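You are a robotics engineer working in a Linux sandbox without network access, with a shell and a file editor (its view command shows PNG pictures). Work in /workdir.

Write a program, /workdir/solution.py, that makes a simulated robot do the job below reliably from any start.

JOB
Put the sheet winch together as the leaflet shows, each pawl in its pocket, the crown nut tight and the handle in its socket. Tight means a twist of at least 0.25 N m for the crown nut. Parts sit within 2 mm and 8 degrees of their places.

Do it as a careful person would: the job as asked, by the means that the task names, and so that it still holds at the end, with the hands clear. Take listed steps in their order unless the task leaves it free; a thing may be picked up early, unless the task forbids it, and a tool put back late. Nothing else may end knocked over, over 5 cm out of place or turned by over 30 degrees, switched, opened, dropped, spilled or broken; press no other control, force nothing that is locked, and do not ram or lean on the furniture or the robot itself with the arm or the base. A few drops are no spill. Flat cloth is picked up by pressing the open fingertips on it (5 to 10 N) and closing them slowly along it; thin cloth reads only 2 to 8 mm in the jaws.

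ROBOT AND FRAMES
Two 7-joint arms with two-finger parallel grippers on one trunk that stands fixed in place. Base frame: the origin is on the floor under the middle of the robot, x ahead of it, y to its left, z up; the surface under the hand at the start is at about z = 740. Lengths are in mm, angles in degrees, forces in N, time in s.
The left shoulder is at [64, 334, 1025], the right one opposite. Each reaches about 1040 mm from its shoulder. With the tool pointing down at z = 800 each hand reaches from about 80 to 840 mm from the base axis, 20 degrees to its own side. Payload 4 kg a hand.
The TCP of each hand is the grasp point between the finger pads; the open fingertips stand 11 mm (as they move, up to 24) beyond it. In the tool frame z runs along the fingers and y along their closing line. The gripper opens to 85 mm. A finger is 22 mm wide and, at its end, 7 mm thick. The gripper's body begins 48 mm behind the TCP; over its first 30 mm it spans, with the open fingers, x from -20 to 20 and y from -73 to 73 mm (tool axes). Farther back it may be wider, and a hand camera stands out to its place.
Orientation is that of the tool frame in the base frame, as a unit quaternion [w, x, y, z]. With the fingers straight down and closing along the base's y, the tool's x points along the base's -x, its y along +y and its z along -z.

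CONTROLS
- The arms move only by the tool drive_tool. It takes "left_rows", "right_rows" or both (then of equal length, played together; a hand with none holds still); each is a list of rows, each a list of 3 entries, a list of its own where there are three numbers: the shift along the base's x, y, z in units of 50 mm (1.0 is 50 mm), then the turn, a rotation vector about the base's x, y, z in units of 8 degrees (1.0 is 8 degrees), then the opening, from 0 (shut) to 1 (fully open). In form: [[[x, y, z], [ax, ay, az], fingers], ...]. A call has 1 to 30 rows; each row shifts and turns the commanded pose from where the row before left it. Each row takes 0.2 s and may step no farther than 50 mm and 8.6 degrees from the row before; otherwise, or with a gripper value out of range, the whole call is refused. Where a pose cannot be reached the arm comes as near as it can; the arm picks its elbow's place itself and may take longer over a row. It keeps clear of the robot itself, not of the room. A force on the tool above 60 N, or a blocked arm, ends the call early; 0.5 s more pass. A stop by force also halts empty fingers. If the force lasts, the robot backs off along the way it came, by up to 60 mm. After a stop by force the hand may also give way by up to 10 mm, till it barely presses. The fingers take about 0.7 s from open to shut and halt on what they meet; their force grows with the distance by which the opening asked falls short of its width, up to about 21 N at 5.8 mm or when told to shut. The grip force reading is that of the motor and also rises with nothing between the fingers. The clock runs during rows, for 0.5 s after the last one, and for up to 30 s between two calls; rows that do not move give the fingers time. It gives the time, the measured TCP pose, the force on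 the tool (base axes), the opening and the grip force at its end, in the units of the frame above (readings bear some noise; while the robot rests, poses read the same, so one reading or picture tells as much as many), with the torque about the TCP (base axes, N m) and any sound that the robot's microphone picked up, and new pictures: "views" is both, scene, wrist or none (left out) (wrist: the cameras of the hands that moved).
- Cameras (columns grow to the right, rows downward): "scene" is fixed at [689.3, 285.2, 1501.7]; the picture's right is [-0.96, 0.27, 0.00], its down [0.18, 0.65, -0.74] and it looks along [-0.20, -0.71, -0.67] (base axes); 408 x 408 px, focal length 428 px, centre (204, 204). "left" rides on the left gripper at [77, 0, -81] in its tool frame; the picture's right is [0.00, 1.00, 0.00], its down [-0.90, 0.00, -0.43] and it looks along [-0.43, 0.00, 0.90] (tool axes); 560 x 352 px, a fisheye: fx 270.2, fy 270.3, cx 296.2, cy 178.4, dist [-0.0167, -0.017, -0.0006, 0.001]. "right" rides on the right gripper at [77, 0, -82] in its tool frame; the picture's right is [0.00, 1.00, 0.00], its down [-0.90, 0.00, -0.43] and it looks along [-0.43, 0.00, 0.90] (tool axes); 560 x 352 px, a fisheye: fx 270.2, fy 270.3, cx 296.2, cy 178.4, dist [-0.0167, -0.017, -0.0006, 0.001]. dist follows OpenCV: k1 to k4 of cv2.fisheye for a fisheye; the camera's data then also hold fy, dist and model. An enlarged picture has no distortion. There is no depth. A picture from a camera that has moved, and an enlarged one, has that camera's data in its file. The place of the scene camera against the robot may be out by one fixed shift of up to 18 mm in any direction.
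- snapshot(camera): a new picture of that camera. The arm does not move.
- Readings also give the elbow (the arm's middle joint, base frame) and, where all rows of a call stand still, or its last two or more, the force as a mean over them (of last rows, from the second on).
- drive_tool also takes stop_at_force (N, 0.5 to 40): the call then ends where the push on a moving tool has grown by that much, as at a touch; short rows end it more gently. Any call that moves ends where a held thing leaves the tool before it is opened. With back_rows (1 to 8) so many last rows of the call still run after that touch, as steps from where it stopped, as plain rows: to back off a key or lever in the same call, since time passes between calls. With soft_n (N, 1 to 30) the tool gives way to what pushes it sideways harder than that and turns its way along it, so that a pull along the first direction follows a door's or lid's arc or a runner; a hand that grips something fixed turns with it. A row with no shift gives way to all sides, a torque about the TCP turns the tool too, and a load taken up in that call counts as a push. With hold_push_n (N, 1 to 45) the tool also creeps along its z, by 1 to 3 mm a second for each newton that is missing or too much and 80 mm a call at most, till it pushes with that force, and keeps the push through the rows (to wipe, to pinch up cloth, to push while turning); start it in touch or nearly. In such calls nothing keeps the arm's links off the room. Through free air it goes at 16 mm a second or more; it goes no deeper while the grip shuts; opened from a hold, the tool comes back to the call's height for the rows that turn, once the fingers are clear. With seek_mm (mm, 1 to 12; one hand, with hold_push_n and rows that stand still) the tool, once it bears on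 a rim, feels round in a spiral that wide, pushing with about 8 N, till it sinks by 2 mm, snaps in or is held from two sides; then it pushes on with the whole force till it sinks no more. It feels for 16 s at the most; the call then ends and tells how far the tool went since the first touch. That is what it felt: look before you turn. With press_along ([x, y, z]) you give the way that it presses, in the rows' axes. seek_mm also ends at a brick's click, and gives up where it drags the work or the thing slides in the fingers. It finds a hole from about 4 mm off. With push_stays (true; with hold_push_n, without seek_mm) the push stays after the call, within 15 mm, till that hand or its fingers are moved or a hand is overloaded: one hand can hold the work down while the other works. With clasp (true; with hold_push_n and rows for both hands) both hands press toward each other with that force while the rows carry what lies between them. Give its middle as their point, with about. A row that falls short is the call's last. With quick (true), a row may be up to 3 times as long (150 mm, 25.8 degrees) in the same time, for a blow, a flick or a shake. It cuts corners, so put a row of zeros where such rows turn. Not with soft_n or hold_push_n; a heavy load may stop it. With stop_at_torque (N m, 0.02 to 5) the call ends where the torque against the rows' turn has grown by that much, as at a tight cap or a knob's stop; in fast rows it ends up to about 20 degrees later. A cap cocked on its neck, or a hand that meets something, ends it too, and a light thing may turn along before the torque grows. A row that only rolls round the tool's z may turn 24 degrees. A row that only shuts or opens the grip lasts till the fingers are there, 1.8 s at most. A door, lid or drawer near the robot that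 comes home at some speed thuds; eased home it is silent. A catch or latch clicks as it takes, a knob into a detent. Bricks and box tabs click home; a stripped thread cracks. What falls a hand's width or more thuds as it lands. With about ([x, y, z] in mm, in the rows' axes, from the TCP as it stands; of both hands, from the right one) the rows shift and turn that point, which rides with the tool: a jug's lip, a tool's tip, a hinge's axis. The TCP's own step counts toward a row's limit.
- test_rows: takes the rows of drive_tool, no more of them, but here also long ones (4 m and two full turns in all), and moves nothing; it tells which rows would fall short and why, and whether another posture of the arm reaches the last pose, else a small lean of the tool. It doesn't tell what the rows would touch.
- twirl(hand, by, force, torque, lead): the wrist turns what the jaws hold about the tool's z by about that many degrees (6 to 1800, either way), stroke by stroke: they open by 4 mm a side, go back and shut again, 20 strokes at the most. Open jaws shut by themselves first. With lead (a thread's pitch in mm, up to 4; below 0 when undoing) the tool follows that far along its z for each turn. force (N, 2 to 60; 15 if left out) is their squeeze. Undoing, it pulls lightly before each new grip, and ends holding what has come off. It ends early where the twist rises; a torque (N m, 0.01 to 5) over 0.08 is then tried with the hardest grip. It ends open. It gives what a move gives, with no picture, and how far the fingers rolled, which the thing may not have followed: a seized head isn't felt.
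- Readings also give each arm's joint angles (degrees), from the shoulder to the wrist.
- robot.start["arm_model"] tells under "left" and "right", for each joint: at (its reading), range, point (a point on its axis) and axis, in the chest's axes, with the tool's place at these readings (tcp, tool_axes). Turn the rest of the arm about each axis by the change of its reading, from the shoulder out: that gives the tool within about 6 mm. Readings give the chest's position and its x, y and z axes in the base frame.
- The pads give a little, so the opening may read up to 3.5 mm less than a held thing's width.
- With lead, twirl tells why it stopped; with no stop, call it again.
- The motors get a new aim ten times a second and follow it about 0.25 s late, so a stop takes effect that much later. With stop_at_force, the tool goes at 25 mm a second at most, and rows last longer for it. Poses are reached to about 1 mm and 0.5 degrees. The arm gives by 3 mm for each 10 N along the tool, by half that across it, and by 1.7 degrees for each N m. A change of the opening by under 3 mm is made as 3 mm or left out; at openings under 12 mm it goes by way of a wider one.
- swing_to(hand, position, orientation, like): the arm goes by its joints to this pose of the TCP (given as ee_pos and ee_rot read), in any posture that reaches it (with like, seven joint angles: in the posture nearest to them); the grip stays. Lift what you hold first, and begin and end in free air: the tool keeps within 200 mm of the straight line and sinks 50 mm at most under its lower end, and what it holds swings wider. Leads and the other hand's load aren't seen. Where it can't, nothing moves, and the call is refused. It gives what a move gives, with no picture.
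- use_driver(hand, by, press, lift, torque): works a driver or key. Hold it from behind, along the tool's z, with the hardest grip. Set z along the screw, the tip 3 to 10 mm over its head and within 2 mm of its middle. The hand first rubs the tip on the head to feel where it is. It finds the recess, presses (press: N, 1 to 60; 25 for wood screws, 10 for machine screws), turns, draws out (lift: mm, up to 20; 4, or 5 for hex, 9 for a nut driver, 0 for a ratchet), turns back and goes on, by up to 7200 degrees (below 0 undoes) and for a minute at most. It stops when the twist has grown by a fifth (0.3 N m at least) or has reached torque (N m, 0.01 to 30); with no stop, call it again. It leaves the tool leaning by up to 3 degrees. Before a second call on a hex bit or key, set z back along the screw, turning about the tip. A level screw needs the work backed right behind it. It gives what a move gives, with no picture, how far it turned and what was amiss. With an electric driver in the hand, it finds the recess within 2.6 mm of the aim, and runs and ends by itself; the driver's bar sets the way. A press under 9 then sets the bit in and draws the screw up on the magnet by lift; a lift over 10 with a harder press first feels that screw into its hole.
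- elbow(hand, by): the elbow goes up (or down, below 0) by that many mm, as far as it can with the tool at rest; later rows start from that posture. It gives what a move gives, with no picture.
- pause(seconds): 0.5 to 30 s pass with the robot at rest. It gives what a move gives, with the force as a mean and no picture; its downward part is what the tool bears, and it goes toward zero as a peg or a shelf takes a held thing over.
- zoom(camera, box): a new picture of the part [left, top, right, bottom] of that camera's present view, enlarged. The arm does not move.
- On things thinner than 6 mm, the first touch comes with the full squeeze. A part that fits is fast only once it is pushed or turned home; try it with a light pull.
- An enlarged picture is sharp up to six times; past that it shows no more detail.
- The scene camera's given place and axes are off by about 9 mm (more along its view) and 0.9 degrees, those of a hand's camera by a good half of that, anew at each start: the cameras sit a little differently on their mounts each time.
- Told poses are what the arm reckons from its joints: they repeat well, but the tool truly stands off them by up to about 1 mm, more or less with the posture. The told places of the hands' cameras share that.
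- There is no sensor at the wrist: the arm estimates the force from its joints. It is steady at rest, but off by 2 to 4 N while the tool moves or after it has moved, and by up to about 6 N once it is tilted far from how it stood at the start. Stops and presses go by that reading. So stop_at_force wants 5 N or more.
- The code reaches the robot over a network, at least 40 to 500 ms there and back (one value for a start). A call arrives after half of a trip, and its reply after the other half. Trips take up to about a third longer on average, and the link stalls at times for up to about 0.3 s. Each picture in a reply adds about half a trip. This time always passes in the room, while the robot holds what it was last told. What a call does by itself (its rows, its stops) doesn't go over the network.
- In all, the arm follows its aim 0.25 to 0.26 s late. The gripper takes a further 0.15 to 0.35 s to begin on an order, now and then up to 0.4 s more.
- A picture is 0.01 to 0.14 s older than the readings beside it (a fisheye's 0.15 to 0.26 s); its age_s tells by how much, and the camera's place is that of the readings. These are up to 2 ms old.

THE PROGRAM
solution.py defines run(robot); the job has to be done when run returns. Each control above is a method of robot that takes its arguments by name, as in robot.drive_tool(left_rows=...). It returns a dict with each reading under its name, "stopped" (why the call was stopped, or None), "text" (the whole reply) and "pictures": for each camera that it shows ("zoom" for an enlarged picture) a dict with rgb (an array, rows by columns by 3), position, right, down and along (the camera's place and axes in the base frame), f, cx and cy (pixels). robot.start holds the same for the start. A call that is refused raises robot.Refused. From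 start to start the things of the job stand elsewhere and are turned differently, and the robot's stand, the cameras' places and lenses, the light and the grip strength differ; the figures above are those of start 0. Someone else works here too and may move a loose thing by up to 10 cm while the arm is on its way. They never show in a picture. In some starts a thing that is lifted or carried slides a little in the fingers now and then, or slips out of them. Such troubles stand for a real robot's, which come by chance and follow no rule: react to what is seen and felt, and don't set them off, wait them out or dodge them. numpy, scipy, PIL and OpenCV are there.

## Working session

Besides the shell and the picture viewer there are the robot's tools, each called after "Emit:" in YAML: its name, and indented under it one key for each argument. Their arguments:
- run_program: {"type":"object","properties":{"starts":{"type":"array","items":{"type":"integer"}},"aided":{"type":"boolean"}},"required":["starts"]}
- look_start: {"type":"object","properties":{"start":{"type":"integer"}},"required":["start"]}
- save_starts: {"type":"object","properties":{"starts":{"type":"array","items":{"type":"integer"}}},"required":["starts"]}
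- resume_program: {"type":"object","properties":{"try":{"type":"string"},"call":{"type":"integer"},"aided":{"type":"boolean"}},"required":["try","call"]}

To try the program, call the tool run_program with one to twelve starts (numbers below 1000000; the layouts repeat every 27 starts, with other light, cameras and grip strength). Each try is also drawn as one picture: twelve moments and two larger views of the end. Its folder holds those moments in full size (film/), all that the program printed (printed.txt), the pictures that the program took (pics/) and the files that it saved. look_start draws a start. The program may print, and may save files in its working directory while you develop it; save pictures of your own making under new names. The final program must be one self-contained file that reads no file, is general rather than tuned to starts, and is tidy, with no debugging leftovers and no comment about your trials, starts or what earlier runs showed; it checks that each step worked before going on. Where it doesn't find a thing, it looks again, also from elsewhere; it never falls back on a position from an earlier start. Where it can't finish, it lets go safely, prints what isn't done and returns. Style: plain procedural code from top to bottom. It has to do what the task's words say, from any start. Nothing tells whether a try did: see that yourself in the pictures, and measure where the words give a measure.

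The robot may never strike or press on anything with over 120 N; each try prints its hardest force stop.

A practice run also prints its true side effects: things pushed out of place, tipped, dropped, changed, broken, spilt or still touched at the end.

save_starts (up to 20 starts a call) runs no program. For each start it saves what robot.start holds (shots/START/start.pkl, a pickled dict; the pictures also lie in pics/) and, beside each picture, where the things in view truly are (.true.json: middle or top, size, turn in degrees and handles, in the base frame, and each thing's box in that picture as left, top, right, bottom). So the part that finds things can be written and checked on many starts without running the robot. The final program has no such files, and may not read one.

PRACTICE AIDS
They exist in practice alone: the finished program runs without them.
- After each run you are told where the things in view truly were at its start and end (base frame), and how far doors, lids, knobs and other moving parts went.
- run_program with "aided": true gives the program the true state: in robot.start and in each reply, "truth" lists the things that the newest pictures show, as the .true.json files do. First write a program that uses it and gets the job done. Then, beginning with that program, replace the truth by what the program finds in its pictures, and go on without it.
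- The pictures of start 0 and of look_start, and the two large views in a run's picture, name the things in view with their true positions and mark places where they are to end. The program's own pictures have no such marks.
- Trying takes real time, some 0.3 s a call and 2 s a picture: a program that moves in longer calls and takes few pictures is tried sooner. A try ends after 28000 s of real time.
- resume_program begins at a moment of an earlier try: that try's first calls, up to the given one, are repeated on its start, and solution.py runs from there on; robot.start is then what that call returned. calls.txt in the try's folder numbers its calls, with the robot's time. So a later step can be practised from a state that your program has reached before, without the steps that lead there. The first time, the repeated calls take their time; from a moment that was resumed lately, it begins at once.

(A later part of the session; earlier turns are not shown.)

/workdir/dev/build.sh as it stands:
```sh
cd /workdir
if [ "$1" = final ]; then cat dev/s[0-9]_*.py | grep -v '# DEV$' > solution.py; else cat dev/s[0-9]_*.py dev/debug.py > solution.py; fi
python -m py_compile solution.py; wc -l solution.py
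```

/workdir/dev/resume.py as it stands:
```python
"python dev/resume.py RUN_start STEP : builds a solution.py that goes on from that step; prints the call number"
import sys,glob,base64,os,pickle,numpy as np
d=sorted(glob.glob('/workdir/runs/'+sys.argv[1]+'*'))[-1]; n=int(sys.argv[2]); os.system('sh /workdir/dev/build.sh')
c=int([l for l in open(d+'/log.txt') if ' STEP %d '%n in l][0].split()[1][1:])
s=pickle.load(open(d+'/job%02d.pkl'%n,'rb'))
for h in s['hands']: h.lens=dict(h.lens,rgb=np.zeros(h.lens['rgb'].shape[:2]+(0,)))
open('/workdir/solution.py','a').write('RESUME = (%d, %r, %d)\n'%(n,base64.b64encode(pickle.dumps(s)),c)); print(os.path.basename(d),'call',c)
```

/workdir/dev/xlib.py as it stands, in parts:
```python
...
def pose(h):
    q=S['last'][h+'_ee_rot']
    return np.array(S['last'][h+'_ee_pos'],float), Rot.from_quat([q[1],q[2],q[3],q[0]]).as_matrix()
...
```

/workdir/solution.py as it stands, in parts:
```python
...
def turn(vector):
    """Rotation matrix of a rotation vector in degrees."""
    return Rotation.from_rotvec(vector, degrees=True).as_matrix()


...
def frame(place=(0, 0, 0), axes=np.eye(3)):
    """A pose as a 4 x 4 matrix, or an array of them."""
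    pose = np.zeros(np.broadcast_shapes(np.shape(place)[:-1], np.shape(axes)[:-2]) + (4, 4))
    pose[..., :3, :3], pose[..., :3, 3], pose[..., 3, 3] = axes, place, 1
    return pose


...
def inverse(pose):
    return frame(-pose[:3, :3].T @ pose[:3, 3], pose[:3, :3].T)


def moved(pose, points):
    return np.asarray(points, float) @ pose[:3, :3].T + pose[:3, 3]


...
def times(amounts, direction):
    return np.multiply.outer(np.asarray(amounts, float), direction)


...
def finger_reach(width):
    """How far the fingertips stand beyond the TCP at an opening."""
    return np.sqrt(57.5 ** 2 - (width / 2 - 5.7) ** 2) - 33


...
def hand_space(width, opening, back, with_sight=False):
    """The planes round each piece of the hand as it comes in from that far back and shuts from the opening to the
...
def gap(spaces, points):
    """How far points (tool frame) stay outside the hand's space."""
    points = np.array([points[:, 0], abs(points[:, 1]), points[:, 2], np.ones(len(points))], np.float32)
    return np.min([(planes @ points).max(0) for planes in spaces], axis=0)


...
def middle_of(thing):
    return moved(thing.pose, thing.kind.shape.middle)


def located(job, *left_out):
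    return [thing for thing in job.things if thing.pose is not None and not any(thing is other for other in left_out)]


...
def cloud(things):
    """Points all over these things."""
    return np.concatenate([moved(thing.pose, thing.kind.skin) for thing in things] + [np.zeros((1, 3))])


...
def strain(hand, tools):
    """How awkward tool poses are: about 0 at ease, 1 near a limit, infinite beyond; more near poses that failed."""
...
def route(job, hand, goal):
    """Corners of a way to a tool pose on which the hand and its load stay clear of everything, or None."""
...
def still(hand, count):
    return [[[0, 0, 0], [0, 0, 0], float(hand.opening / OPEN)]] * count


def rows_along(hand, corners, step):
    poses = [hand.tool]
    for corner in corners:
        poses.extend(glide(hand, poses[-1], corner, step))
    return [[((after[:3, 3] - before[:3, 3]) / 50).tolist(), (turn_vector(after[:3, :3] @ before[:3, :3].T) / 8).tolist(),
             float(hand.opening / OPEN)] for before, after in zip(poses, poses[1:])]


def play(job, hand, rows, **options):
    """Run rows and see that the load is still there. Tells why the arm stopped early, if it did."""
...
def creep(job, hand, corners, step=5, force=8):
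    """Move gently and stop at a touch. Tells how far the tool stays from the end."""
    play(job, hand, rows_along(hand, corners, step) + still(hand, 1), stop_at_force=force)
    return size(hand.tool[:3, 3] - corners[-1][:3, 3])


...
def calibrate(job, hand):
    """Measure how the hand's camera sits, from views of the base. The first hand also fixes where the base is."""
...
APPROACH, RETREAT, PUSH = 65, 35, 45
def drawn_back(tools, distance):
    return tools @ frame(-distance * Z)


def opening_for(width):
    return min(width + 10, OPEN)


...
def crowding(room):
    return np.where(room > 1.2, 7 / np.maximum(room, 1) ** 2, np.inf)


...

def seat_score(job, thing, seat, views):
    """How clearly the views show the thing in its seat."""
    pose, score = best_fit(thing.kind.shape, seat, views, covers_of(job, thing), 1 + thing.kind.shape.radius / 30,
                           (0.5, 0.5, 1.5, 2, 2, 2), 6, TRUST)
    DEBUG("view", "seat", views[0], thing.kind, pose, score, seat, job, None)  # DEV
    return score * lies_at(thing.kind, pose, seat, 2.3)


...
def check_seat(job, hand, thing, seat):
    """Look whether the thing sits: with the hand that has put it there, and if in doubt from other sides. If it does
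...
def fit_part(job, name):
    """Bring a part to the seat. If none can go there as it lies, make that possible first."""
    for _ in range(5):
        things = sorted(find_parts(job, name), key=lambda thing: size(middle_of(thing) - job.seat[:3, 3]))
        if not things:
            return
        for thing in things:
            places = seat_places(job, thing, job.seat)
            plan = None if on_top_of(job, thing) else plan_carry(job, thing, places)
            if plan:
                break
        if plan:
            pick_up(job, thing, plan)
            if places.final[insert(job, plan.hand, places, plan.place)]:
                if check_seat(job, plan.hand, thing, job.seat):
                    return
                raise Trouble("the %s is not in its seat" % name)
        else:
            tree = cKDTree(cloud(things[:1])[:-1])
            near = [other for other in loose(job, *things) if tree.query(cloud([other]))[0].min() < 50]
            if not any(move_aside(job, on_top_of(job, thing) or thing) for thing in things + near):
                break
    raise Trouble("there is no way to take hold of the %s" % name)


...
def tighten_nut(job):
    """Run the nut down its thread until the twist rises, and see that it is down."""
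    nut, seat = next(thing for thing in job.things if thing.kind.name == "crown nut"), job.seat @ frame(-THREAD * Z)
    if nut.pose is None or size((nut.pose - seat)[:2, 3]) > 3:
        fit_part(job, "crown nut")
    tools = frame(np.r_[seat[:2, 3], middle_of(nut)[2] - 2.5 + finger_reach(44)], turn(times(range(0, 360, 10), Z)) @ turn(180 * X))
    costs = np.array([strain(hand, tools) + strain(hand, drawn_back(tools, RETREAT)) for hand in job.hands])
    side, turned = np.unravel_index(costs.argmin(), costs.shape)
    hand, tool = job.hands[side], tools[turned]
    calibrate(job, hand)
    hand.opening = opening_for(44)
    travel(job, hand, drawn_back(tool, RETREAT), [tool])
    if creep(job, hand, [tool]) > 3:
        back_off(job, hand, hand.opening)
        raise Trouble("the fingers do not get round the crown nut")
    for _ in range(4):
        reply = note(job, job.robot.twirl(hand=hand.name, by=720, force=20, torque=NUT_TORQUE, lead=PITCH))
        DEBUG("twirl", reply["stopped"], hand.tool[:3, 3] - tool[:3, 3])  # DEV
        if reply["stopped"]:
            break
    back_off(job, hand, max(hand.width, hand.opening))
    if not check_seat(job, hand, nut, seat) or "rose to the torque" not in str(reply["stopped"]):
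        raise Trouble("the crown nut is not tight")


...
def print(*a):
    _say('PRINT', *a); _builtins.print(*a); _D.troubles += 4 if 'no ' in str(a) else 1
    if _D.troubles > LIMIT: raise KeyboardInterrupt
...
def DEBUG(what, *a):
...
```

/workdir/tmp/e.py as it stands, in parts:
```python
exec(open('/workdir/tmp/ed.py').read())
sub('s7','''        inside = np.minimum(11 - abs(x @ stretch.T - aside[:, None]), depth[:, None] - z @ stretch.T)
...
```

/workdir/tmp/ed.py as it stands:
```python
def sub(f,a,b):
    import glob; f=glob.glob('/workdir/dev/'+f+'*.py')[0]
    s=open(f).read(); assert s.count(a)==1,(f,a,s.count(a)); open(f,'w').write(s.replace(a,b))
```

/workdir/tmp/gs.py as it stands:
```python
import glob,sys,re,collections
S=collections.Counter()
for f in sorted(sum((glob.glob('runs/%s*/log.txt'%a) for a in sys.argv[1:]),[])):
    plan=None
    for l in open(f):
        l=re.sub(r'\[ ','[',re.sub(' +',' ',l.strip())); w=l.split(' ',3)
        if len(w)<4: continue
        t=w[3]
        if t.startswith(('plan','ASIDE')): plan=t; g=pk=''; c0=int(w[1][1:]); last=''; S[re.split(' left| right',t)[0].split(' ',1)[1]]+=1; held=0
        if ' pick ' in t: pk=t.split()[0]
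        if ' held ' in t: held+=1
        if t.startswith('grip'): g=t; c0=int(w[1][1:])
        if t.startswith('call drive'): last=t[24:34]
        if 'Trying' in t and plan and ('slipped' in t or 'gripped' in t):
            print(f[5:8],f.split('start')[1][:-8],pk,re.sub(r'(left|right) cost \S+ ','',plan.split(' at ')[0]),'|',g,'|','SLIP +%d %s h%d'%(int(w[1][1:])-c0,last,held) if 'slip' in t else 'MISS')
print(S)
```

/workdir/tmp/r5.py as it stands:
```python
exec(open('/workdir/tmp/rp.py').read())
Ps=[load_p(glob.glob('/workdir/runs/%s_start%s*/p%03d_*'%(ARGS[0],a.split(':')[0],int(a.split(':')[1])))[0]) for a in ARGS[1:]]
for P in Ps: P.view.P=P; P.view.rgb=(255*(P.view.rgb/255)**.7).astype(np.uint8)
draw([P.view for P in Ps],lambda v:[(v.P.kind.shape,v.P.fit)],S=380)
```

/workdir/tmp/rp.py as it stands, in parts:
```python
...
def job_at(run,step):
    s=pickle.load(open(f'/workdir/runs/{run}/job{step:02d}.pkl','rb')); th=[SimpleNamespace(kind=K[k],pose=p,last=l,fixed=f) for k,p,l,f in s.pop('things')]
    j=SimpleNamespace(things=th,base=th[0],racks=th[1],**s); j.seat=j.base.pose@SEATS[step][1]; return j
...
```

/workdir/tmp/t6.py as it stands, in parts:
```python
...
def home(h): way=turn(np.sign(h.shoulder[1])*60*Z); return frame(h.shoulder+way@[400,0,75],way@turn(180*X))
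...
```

```bash
cd /workdir; python tmp/gs.py 027 | head -12; grep -h "seat roller" runs/027_start106/log.txt runs/027_start128/log.txt | cut -c1-90; for s in 103 106; do echo == $s; sed -n '/STEP 16/,$p' runs/027_start$s/log.txt | grep -v -E "review|align" | sed 's/  */ /g; s/\[ /[/g; s/^ //' | cut -d' ' -f2,4- | cut -c1-140 | tail -16; done
```

```text
027 103 v039 plan roller bearing w 41.0 lean 30 29 hold [0. 0. 20.9] | grip 40.8 41.0 [0. 0.3 0.4] | SLIP +3 in row 6 ( h1
027 105 v030 plan thrust washer w 51.0 lean 47 44 hold [4. 0. 18.] | grip 50.4 51.0 [0.2 -0.3 -0.2] | SLIP +3 in row 7 ( h1
027 106 v020 plan pawl w 23.0 lean 0 0 hold [4. 0. 26.2] | grip 0.0 23.0 [-0.2 0.1 0.2] | MISS
027 106 v021 plan pawl w 23.0 lean 10 9 hold [-4. 0. 26.2] | grip 22.7 23.0 [0.2 -1. 0.3] | SLIP +3 in row 6 ( h1
027 106 v076 plan crown nut w 44.6 lean 21 21 hold [-4. 0. 20.4] | grip 44.0 44.6 [0.2 -0.1 -0.3] | SLIP +3 in row 4 ( h1
027 107 v028 plan thrust washer w 51.0 lean 44 44 hold [4. 0. 16.5] | grip 49.7 51.0 [0.3 -0.1 0.2] | SLIP +3 in row 4 ( h1
027 107 v060 plan nylon washer w 48.0 lean 11 14 hold [-4. 0. 19.8] | grip 12.7 48.0 [-0.2 -3.1 0.8] | MISS
027 128 v020 ASIDE pawl w 12.0 lean 0 0 hold [1.5 0. 20. ] | grip 0.0 12.0 [-0.3 -0.1 0.7] | MISS
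Counter({'pawl': 31, 'roller bearing': 13, 'handle': 11, 'feeder arm': 10, 'thrust washer': 8, 'nylon washer': 7, 'crown nut': 7, 'spindle': 6, 'bearing spacer': 6, 'drum': 6, 'wide-bore jaw': 6, 'stripper ring': 6, 'crown jaw': 6})
 970 c409 t743 v041 seat roller bearing 0.48 [-0.1 -0.7  0.1] [-2.9 -0.1  0. ]
1070 c447 t839 v049 seat roller bearing 0.59 [ 0.2 -0.6 -0. ] [ 0.2 -0.2 -0.3]
 745 c271 t509 v036 seat roller bearing 0.37 [-0.5 -0.3 -0.5] [ 0.2  0.1 -0.7]
 826 c302 t578 v044 seat roller bearing 0.55 [-0.1  0.3  0.1] [-0.4 -0.3  0.7]
== 103
c558 v089 held handle 0.44 [-0.4 -0.4 -0.5] [0. -0. -0.]
c561 v090 held handle 0.31 [-0. -0.3 0.2] [0.8 -0. -0.2]
c561 lowered [0. -0.5 0.2]
c563 plan handle right cost 0.71 w 24.88 lean 0 0 hold [3.3 0. -16.4] at [572.4 -29.7 922.2] to [650.4 -29.2 906.4] [-0. 0. 1.]
c564 call elbow None
c567 v091 pick handle 0.33 [-1.1 -0.6 -0.7] [-0.8 0.1 0.4]
c569 grip 25.2 24.88 [0.4 0.5 0.2]
c573 v092 held handle 0.28 [-0.1 -0.9 -2.2] [2.5 0.2 -0.1]
c577 v093 held handle 0.45 [-0.3 -4.1 -2.3] [8.1 0.2 0.2]
c577 lowered [-0.2 -0.9 8.7]
c581 v094 held handle 0.44 [0. -2.4 -0.5] [4.5 -0.8 0.1]
c585 v095 held handle 0.4 [-0. -0.2 0.3] [-0. -0.1 -0. ]
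c585 lowered [0.7 -0. 1. ]
c588 v096 seat handle 0.43 [0.3 -1.7 -4.3] [2.5 -0.7 0.3]
c591 call swing_to None
c591 PRINT The winch is together.
== 106
c601 v083 held handle 0.26 [0.2 -0.6 -0.3] [0.3 0.1 -0.3]
c605 v084 held handle 0.05 [0. -0.6 0.6] [0.2 0.1 -0.1]
c605 lowered [0.9 -0.9 0.8]
c608 v085 seat handle 0.08 [0. -0.9 1.5] [1.6 0.3 -0.3]
c617 v086 seat handle 0.53 [-0.2 -3.2 0.2] [2.8 -0.6 0. ]
c617 v087 post handle 0.53 [-0.2 -3.2 0.2] [2.8 -0.6 0. ]
c617 PRINT Trying again: the handle is not in its seat
c617 plan handle right cost 0.81 w 24.88 lean 2 0 hold [3.3 0. -16.4] at [648.7 -109.8 922.8] to [648.5 -29.4 907.1] [0. -0. 1.]
c620 v088 pick handle 0.49 [0.3 0.1 -0.9] [0.6 0.2 -0.3]
c622 grip 25.2 24.88 [0.2 -0. 0.4]
c626 v089 held handle 0.38 [-0.3 -0.6 0. ] [0.6 0.1 0. ]
c630 v090 held handle 0.38 [-0. -0.3 0. ] [0.7 0.1 0.1]
c630 lowered [0.3 -0.1 0.5]
c633 v091 seat handle 0.42 [0.3 -1.2 -4.2] [0.2 -0.5 -0. ]
c642 v092 seat handle 0.58 [-0.1 -2.4 -3.6] [2.8 0.1 -0.1]
c644 PRINT The winch is together.
```

```bash
cd /workdir; export OMP_NUM_THREADS=1; python - <<'E'
exec(open('/workdir/tmp/ed.py').read())
sub('s8','''    tools = frame(np.r_[seat[:2, 3], middle_of(nut)[2] - 2.5 + finger_reach(44)], turn(times(range(0, 360, 10), Z)) @ turn(180 * X))
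    costs = np.array([strain(hand, tools) + strain(hand, drawn_back(tools, RETREAT)) for hand in job.hands])
    side, turned = np.unravel_index(costs.argmin(), costs.shape)
    hand, tool = job.hands[side], tools[turned]
    calibrate(job, hand)
    hand.opening = opening_for(44)
    travel(job, hand, drawn_back(tool, RETREAT), [tool])
''','''    hand, tool = go_over_post(job, middle_of(nut)[2] - 2.5 + finger_reach(44), opening_for(44))
''')
sub('s8','''def seat_score(''','''def go_over_post(job, height, opening):
    """Bring the handier hand over the post, pointing down. Gives that hand and its pose once lowered to the height."""
    tools = frame(np.r_[job.base.pose[:2, 3], height], turn(times(range(0, 360, 10), Z)) @ turn(180 * X))
    costs = np.array([strain(hand, tools) + strain(hand, drawn_back(tools, RETREAT)) for hand in job.hands])
    points, space = cloud(located(job)), hand_space(opening, opening, RETREAT)
    costs += crowding(np.array([gap(space, moved(inverse(tool), points)).min() for tool in drawn_back(tools, 20)]) / 5)
    side, turned = np.unravel_index(costs.argmin(), costs.shape)
    hand, tool = job.hands[side], tools[turned]
    calibrate(job, hand)
    hand.opening = opening
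    travel(job, hand, drawn_back(tool, RETREAT), [tool])
    return hand, tool


def press_handle(job):
    """The handle's weight can wedge its stud part way down the socket: press it home. Gives the hand that did so."""
    hand, tool = go_over_post(job, job.seat[2, 3] + 11 + finger_reach(0), 0)
    creep(job, hand, [tool])
    play(job, hand, still(hand, 10), hold_push_n=25)
    DEBUG("pressed", hand.tool[:3, 3] - tool[:3, 3])  # DEV
    play(job, hand, rows_along(hand, [drawn_back(tool, RETREAT)], 10))
    return hand


def seat_score(''')
sub('s8','''                if check_seat(job, plan.hand, thing, job.seat):''','''                if check_seat(job, press_handle(job) if name == "handle" else plan.hand, thing, job.seat):''')
E
python dev/resume.py 022_start100 16; cat >> solution.py <<'E'
def _tr(job):
    r = job.robot.snapshot(camera="scene")
    _builtins.print([t for t in r["truth"] if "handle" in t["name"] or "spindle" in t["name"]])
def fit_part(job, name):
    thing = job.things[-1]; thing.pose = job.seat
    for h in job.hands: h.opening = h.width
    _tr(job); hand = press_handle(job); _tr(job)
    _builtins.print(check_seat(job, hand, thing, job.seat)); _tr(job)
def clear_base(job): pass
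E
cat > tmp/t14.py <<'E'
exec(open('/workdir/tmp/rp.py').read())
for run in ('022_start100','022_start99','025_start94'):
    job=job_at(run,16); job.things[-1].pose=job.seat
    def travel(job,hand,goal,then): print(hand.name,(inverse(job.seat)@goal)[:3,0],bool(route(job,hand,goal)), gap(hand_space(0,0,35)[2:],moved(inverse(then[0]),cloud(located(job)))).min())
    t=time.time(); go_over_post(job, job.seat[2, 3] + 11 + finger_reach(0), 0); print(time.time()-t)
E
python tmp/t14.py
```

```text
1892 solution.py
022_start100 call 505
right [-0.3  0.9  0. ] True 21.043402
0.37577176094055176
right [-0.4  0.9 -0. ] True 21.043514
0.5616364479064941
left [0.4 0.9 0. ] True 21.043304
0.608314037322998
```

```bash
cd /workdir; for f in dev/s8_work.py solution.py; do sed -i '/points, space = cloud(located(job)), hand_space(opening, opening, RETREAT)/d; /costs += crowding(np.array(\[gap(space, moved(inverse(tool), points))/d' $f; done; python -m py_compile solution.py; grep -A11 "^def go_over_post" solution.py | cut -c1-100
```

```text
def go_over_post(job, height, opening):
    """Bring the handier hand over the post, pointing down. Gives that hand and its pose once lowere
    tools = frame(np.r_[job.base.pose[:2, 3], height], turn(times(range(0, 360, 10), Z)) @ turn(180 
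    costs = np.array([strain(hand, tools) + strain(hand, drawn_back(tools, RETREAT)) for hand in job
    side, turned = np.unravel_index(costs.argmin(), costs.shape)
    hand, tool = job.hands[side], tools[turned]
    calibrate(job, hand)
    hand.opening = opening
    travel(job, hand, drawn_back(tool, RETREAT), [tool])
    return hand, tool
```

Emit:
resume_program:
  try: "022_start100"
  call: 522
  aided: true

```text
start 100: the program ran to its end; ended at 1372 s after 11 calls; force stops 0; side effects: none; picture: runs/028_start100/film.png
truly, at the start (base frame, mm): pawl middle [499.0, 175.0, 747.0], turned -124.0 degrees; pawl middle [698.0, 269.0, 747.0], turned 148.0 degrees; pawl middle [543.0, -226.0, 747.0], turned -90.0 degrees; pawl middle [538.0, -185.0, 747.0], turned 83.0 degrees; winch spindle middle [770.0, -280.0, 796.0], turned -90.0 degrees; thrust washer middle [757.0, 237.0, 759.0], turned -93.0 degrees; roller bearing middle [617.0, -239.0, 751.0], turned 156.0 degrees; bearing spacer middle [532.0, -83.0, 745.0], turned 170.0 degrees; roller bearing middle [637.0, -34.0, 751.0], turned 118.0 degrees; winch drum middle [612.0, 199.0, 768.0], turned 78.0 degrees; wide-bore jaw middle [632.0, 68.0, 748.0], turned 28.0 degrees; stripper ring middle [576.0, -371.0, 745.0], turned -44.0 degrees; crown jaw middle [795.0, -127.0, 747.0], turned -165.0 degrees; nylon washer middle [757.0, 141.0, 759.0], turned -89.0 degrees; feeder arm middle [804.0, 30.0, 750.0], turned 24.0 degrees; winch handle middle [639.0, -381.0, 781.0], turned -92.0 degrees
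truly, at the end (base frame, mm): pawl middle [625.0, -107.0, 776.0], turned 135.0 degrees; pawl middle [627.0, -154.0, 776.0], turned -135.0 degrees; pawl middle [674.0, -153.0, 776.0], turned -45.0 degrees; pawl middle [674.0, -106.0, 776.0], turned 45.0 degrees; winch spindle middle [650.0, -130.0, 860.0], turned -97.0 degrees; thrust washer middle [650.0, -130.0, 783.0], turned 2.0 degrees; roller bearing middle [650.0, -130.0, 828.0], turned -15.0 degrees; bearing spacer middle [650.0, -131.0, 812.0], turned 52.0 degrees; roller bearing middle [650.0, -131.0, 796.0], turned 120.0 degrees; winch drum middle [650.0, -131.0, 802.0], turned 72.0 degrees; wide-bore jaw middle [650.0, -130.0, 839.0], turned 9.0 degrees; stripper ring middle [650.0, -130.0, 841.0], turned -46.0 degrees; crown jaw middle [651.0, -130.0, 854.0], turned 178.0 degrees; nylon washer middle [650.0, -130.0, 863.0], turned -164.0 degrees; feeder arm middle [638.0, -130.0, 857.0], turned -91.0 degrees; winch handle middle [649.0, -208.0, 937.0], turned -91.0 degrees
[{'name': 'winch spindle', 'centre': [650.0, -130.0, 860.0], 'size': [20.0, 20.0, 97.0], 'yaw': -97.0, 'tilt': 1, 'foot_top_z': [811.0, 908.0]}, {'name': 'winch handle', 'centre': [648.0, -207.0, 939.0], 'size': [178.0, 28.0, 96.0], 'yaw': -90.0, 'tilt': 3, 'foot_top_z': [887.0, 991.0]}]
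[{'name': 'winch spindle', 'centre': [650.0, -130.0, 860.0], 'size': [20.0, 20.0, 97.0], 'yaw': -97.0, 'tilt': 1, 'foot_top_z': [811.0, 908.0]}, {'name': 'winch handle', 'centre': [649.0, -208.0, 937.0], 'size': [178.0, 28.0, 96.0], 'yaw': -91.0, 'tilt': 3, 'foot_top_z': [884.0, 989.0]}]
True
[{'name': 'winch spindle', 'centre': [650.0, -130.0, 860.0], 'size': [20.0, 20.0, 97.0], 'yaw': -97.0, 'tilt': 1, 'foot_top_z': [811.0, 908.0]}, {'name': 'winch handle', 'centre': [649.0, -208.0, 937.0], 'size': [178.0, 28.0, 96.0], 'yaw': -91.0, 'tilt': 3, 'foot_top_z': [884.0, 989.0]}]
The winch is together.
```

```bash
cd /workdir; grep -E "pressed|seat" runs/028_start100/log.txt | cut -c1-100; for a in "106 v020" "128 v020" "107 v060"; do set -- $a; echo == $a; grep -B3 -A22 "$2 pick" runs/027_start$1/log.txt | grep -E "plan|ASIDE|pick|grip|found|call drive" | sed 's/  */ /g; s/\[ /[/g; s/^ //' | cut -d' ' -f2,4- | cut -c1-130 | head -8; done; export OMP_NUM_THREADS=1; python tmp/r5.py 027 107:60 107:61 106:20 128:20 > /dev/null
```

```text
1235 c510 t1361 pressed [-0.3  1.8 -1.8]
1241 c513 t1364 v001 seat handle 0.53 [-1.  -1.7 -4.3] [ 1.7  0.9 -0.2]
== 106 v020
c174 plan pawl left cost 6.08 w 23.0 lean 0 0 hold [4. 0. 26.2] at [702.6 371.3 772.5] to [624.9 -53.2 767.1] [0. 0. 1.]
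c179 v020 pick pawl 0.51 [-0.4 0.3 0. ] [-0.1 0.1 0.2]
c181 grip 0.0 23.0 [-0.2 0.1 0.2]
c183 PRINT Trying again: the pawl was not gripped
c193 found pawl [697.5 268.5 746.5] up [-0. -0. 1.] 0.4 0
c193 plan pawl left cost 8.33 w 23.0 lean 10 9 hold [-4. 0. 26.2] at [702.2 275.6 771.6] to [624.9 -53.2 767.1] [0. 0. 1.]
c196 v021 pick pawl 0.64 [-0.2 -0.1 0. ] [0. 0. 0.5]
c198 grip 22.7 23.0 [0.2 -1. 0.3]
== 128 v020
c166 ASIDE pawl right cost 8.59 w 12.0 lean 0 0 hold [1.5 0. 20. ] at [561.7 60.6 767.1] to [519.7 144.2 739.6] [-0. 0. 1.]
c169 v020 pick pawl 0.54 [0.4 -1.2 0. ] [-0. -0. 0.3]
c171 grip 0.0 12.0 [-0.3 -0.1 0.7]
c173 PRINT Trying again: the pawl was not gripped
c186 found pawl [595.5 137.6 747. ] up [-0. -0. 1.] 0.36 0
c186 plan pawl left cost 4.46 w 23.0 lean 0 0 hold [4. 0. 24.2] at [598.1 140.6 771.2] to [625.9 -55. 767.6] [-0. -0. 1.]
c189 v021 pick pawl 0.45 [-0.1 0.5 0. ] [-0. 0.1 0.1]
c191 grip 22.9 23.0 [-0.3 0. 0.1]
== 107 v060
c381 plan nylon washer left cost 9.27 w 48.0 lean 11 14 hold [-4. 0. 19.8] at [765.2 229.7 777.8] to [649.1 -29.5 864.9] [-0. 0. 1
c386 v060 pick nylon washer 0.79 [-0.2 -0.2 -0.1] [-0. 0. 0.1]
c388 grip 12.7 48.0 [-0.2 -3.1 0.8]
c390 PRINT Trying again: the nylon washer was not gripped
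c399 found nylon washer [744.4 219.7 754.9] up [0. 0.2 1. ] 0.63 1
c399 plan nylon washer left cost 7.32 w 48.0 lean 4 7 hold [4. 0. 18.5] at [744.3 214.1 773. ] to [649.1 -29.5 864.9] [0. 0. 1.]
c402 v061 pick nylon washer 0.76 [-0.1 0.1 -0.2] [0.6 0.1 1.1]
c404 grip 48.1 48.0 [0.4 -0.4 -0.3]
```

View /workdir/tmp/m.png

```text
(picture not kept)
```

```bash
cd /workdir && ls dev tmp runs | head -150 && wc -l dev/*.py && cat dev/build.sh
```

```text
dev:
build.sh
c1.py
calib0.py
debug.py
e1.py
e2.py
e3.py
e4.py
e5.py
e6.py
e7.py
e8.py
e9.py
fitbase.py
fitparts.py
meas.py
resume.py
s1_shapes.py
s2_kinds.py
s3_edges.py
s4_search.py
s5_motion.py
s6_find.py
s7_plan.py
s8_work.py
xlib.py

runs:
002_start0
004_start9
005_start9
006_start4
007_start4
008_start4
009_start4
010_start4
011_start4
012_start4
013_start27
013_start31
014_start27
014_start32
015_start28
015_start33
015_start34
015_start35
015_start36
015_start37
015_start40
015_start41
015_start46
015_start48
015_start49
015_start52
016_start37
017_start32
018_start31
018_start32
019_start27
019_start31
019_start33
019_start35
019_start36
019_start41
020_start31
020_start55
020_start56
020_start57
020_start61
020_start64
020_start65
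020_start66
020_start67
020_start69
020_start70
020_start72
021_start55
021_start56
021_start57
021_start61
021_start64
021_start65
022_start100
022_start82
022_start96
022_start97
022_start98
022_start99
023_start96
024_start96
025_start101
025_start102
025_start84
025_start85
025_start93
025_start94
026_start101
027_start103
027_start104
027_start105
027_start106
027_start107
027_start128
028_start100

tmp:
a.txt
an.py
b.txt
b1.py
b2.py
b3.py
base.pkl
bases.pkl
cal4.pkl
cal_27.pkl
cal_28.pkl
cal_32.pkl
cal_33.pkl
cal_34.pkl
cal_35.pkl
cal_36.pkl
cal_41.pkl
cal_46.pkl
cal_48.pkl
cal_49.pkl
cal_52.pkl
collector.py
data.pkl
dk.py
e.py
ed.py
fake.py
gs.py
lg.sh
log.txt
m.png
mont.py
noroute_left.pkl
noroute_right.pkl
o1
o1.txt
o2
o2.txt
o3.txt
old_s2.py
pk.py
r1.py
r2.py
    39 dev/c1.py
    10 dev/calib0.py
    60 dev/debug.py
    21 dev/e1.py
    32 dev/e2.py
    13 dev/e3.py
    16 dev/e4.py
    44 dev/e5.py
    50 dev/e6.py
    56 dev/e7.py
    55 dev/e8.py
    14 dev/e9.py
    25 dev/fitbase.py
    53 dev/fitparts.py
   106 dev/meas.py
     7 dev/resume.py
   320 dev/s1_shapes.py
   127 dev/s2_kinds.py
   154 dev/s3_edges.py
   210 dev/s4_search.py
   252 dev/s5_motion.py
   137 dev/s6_find.py
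   182 dev/s7_plan.py
   448 dev/s8_work.py
   105 dev/xlib.py
  2536 total
cd /workdir
if [ "$1" = final ]; then cat dev/s[0-9]_*.py | grep -v '# DEV$' > solution.py; else cat dev/s[0-9]_*.py dev/debug.py > solution.py; fi
python -m py_compile solution.py; wc -l solution.py
```

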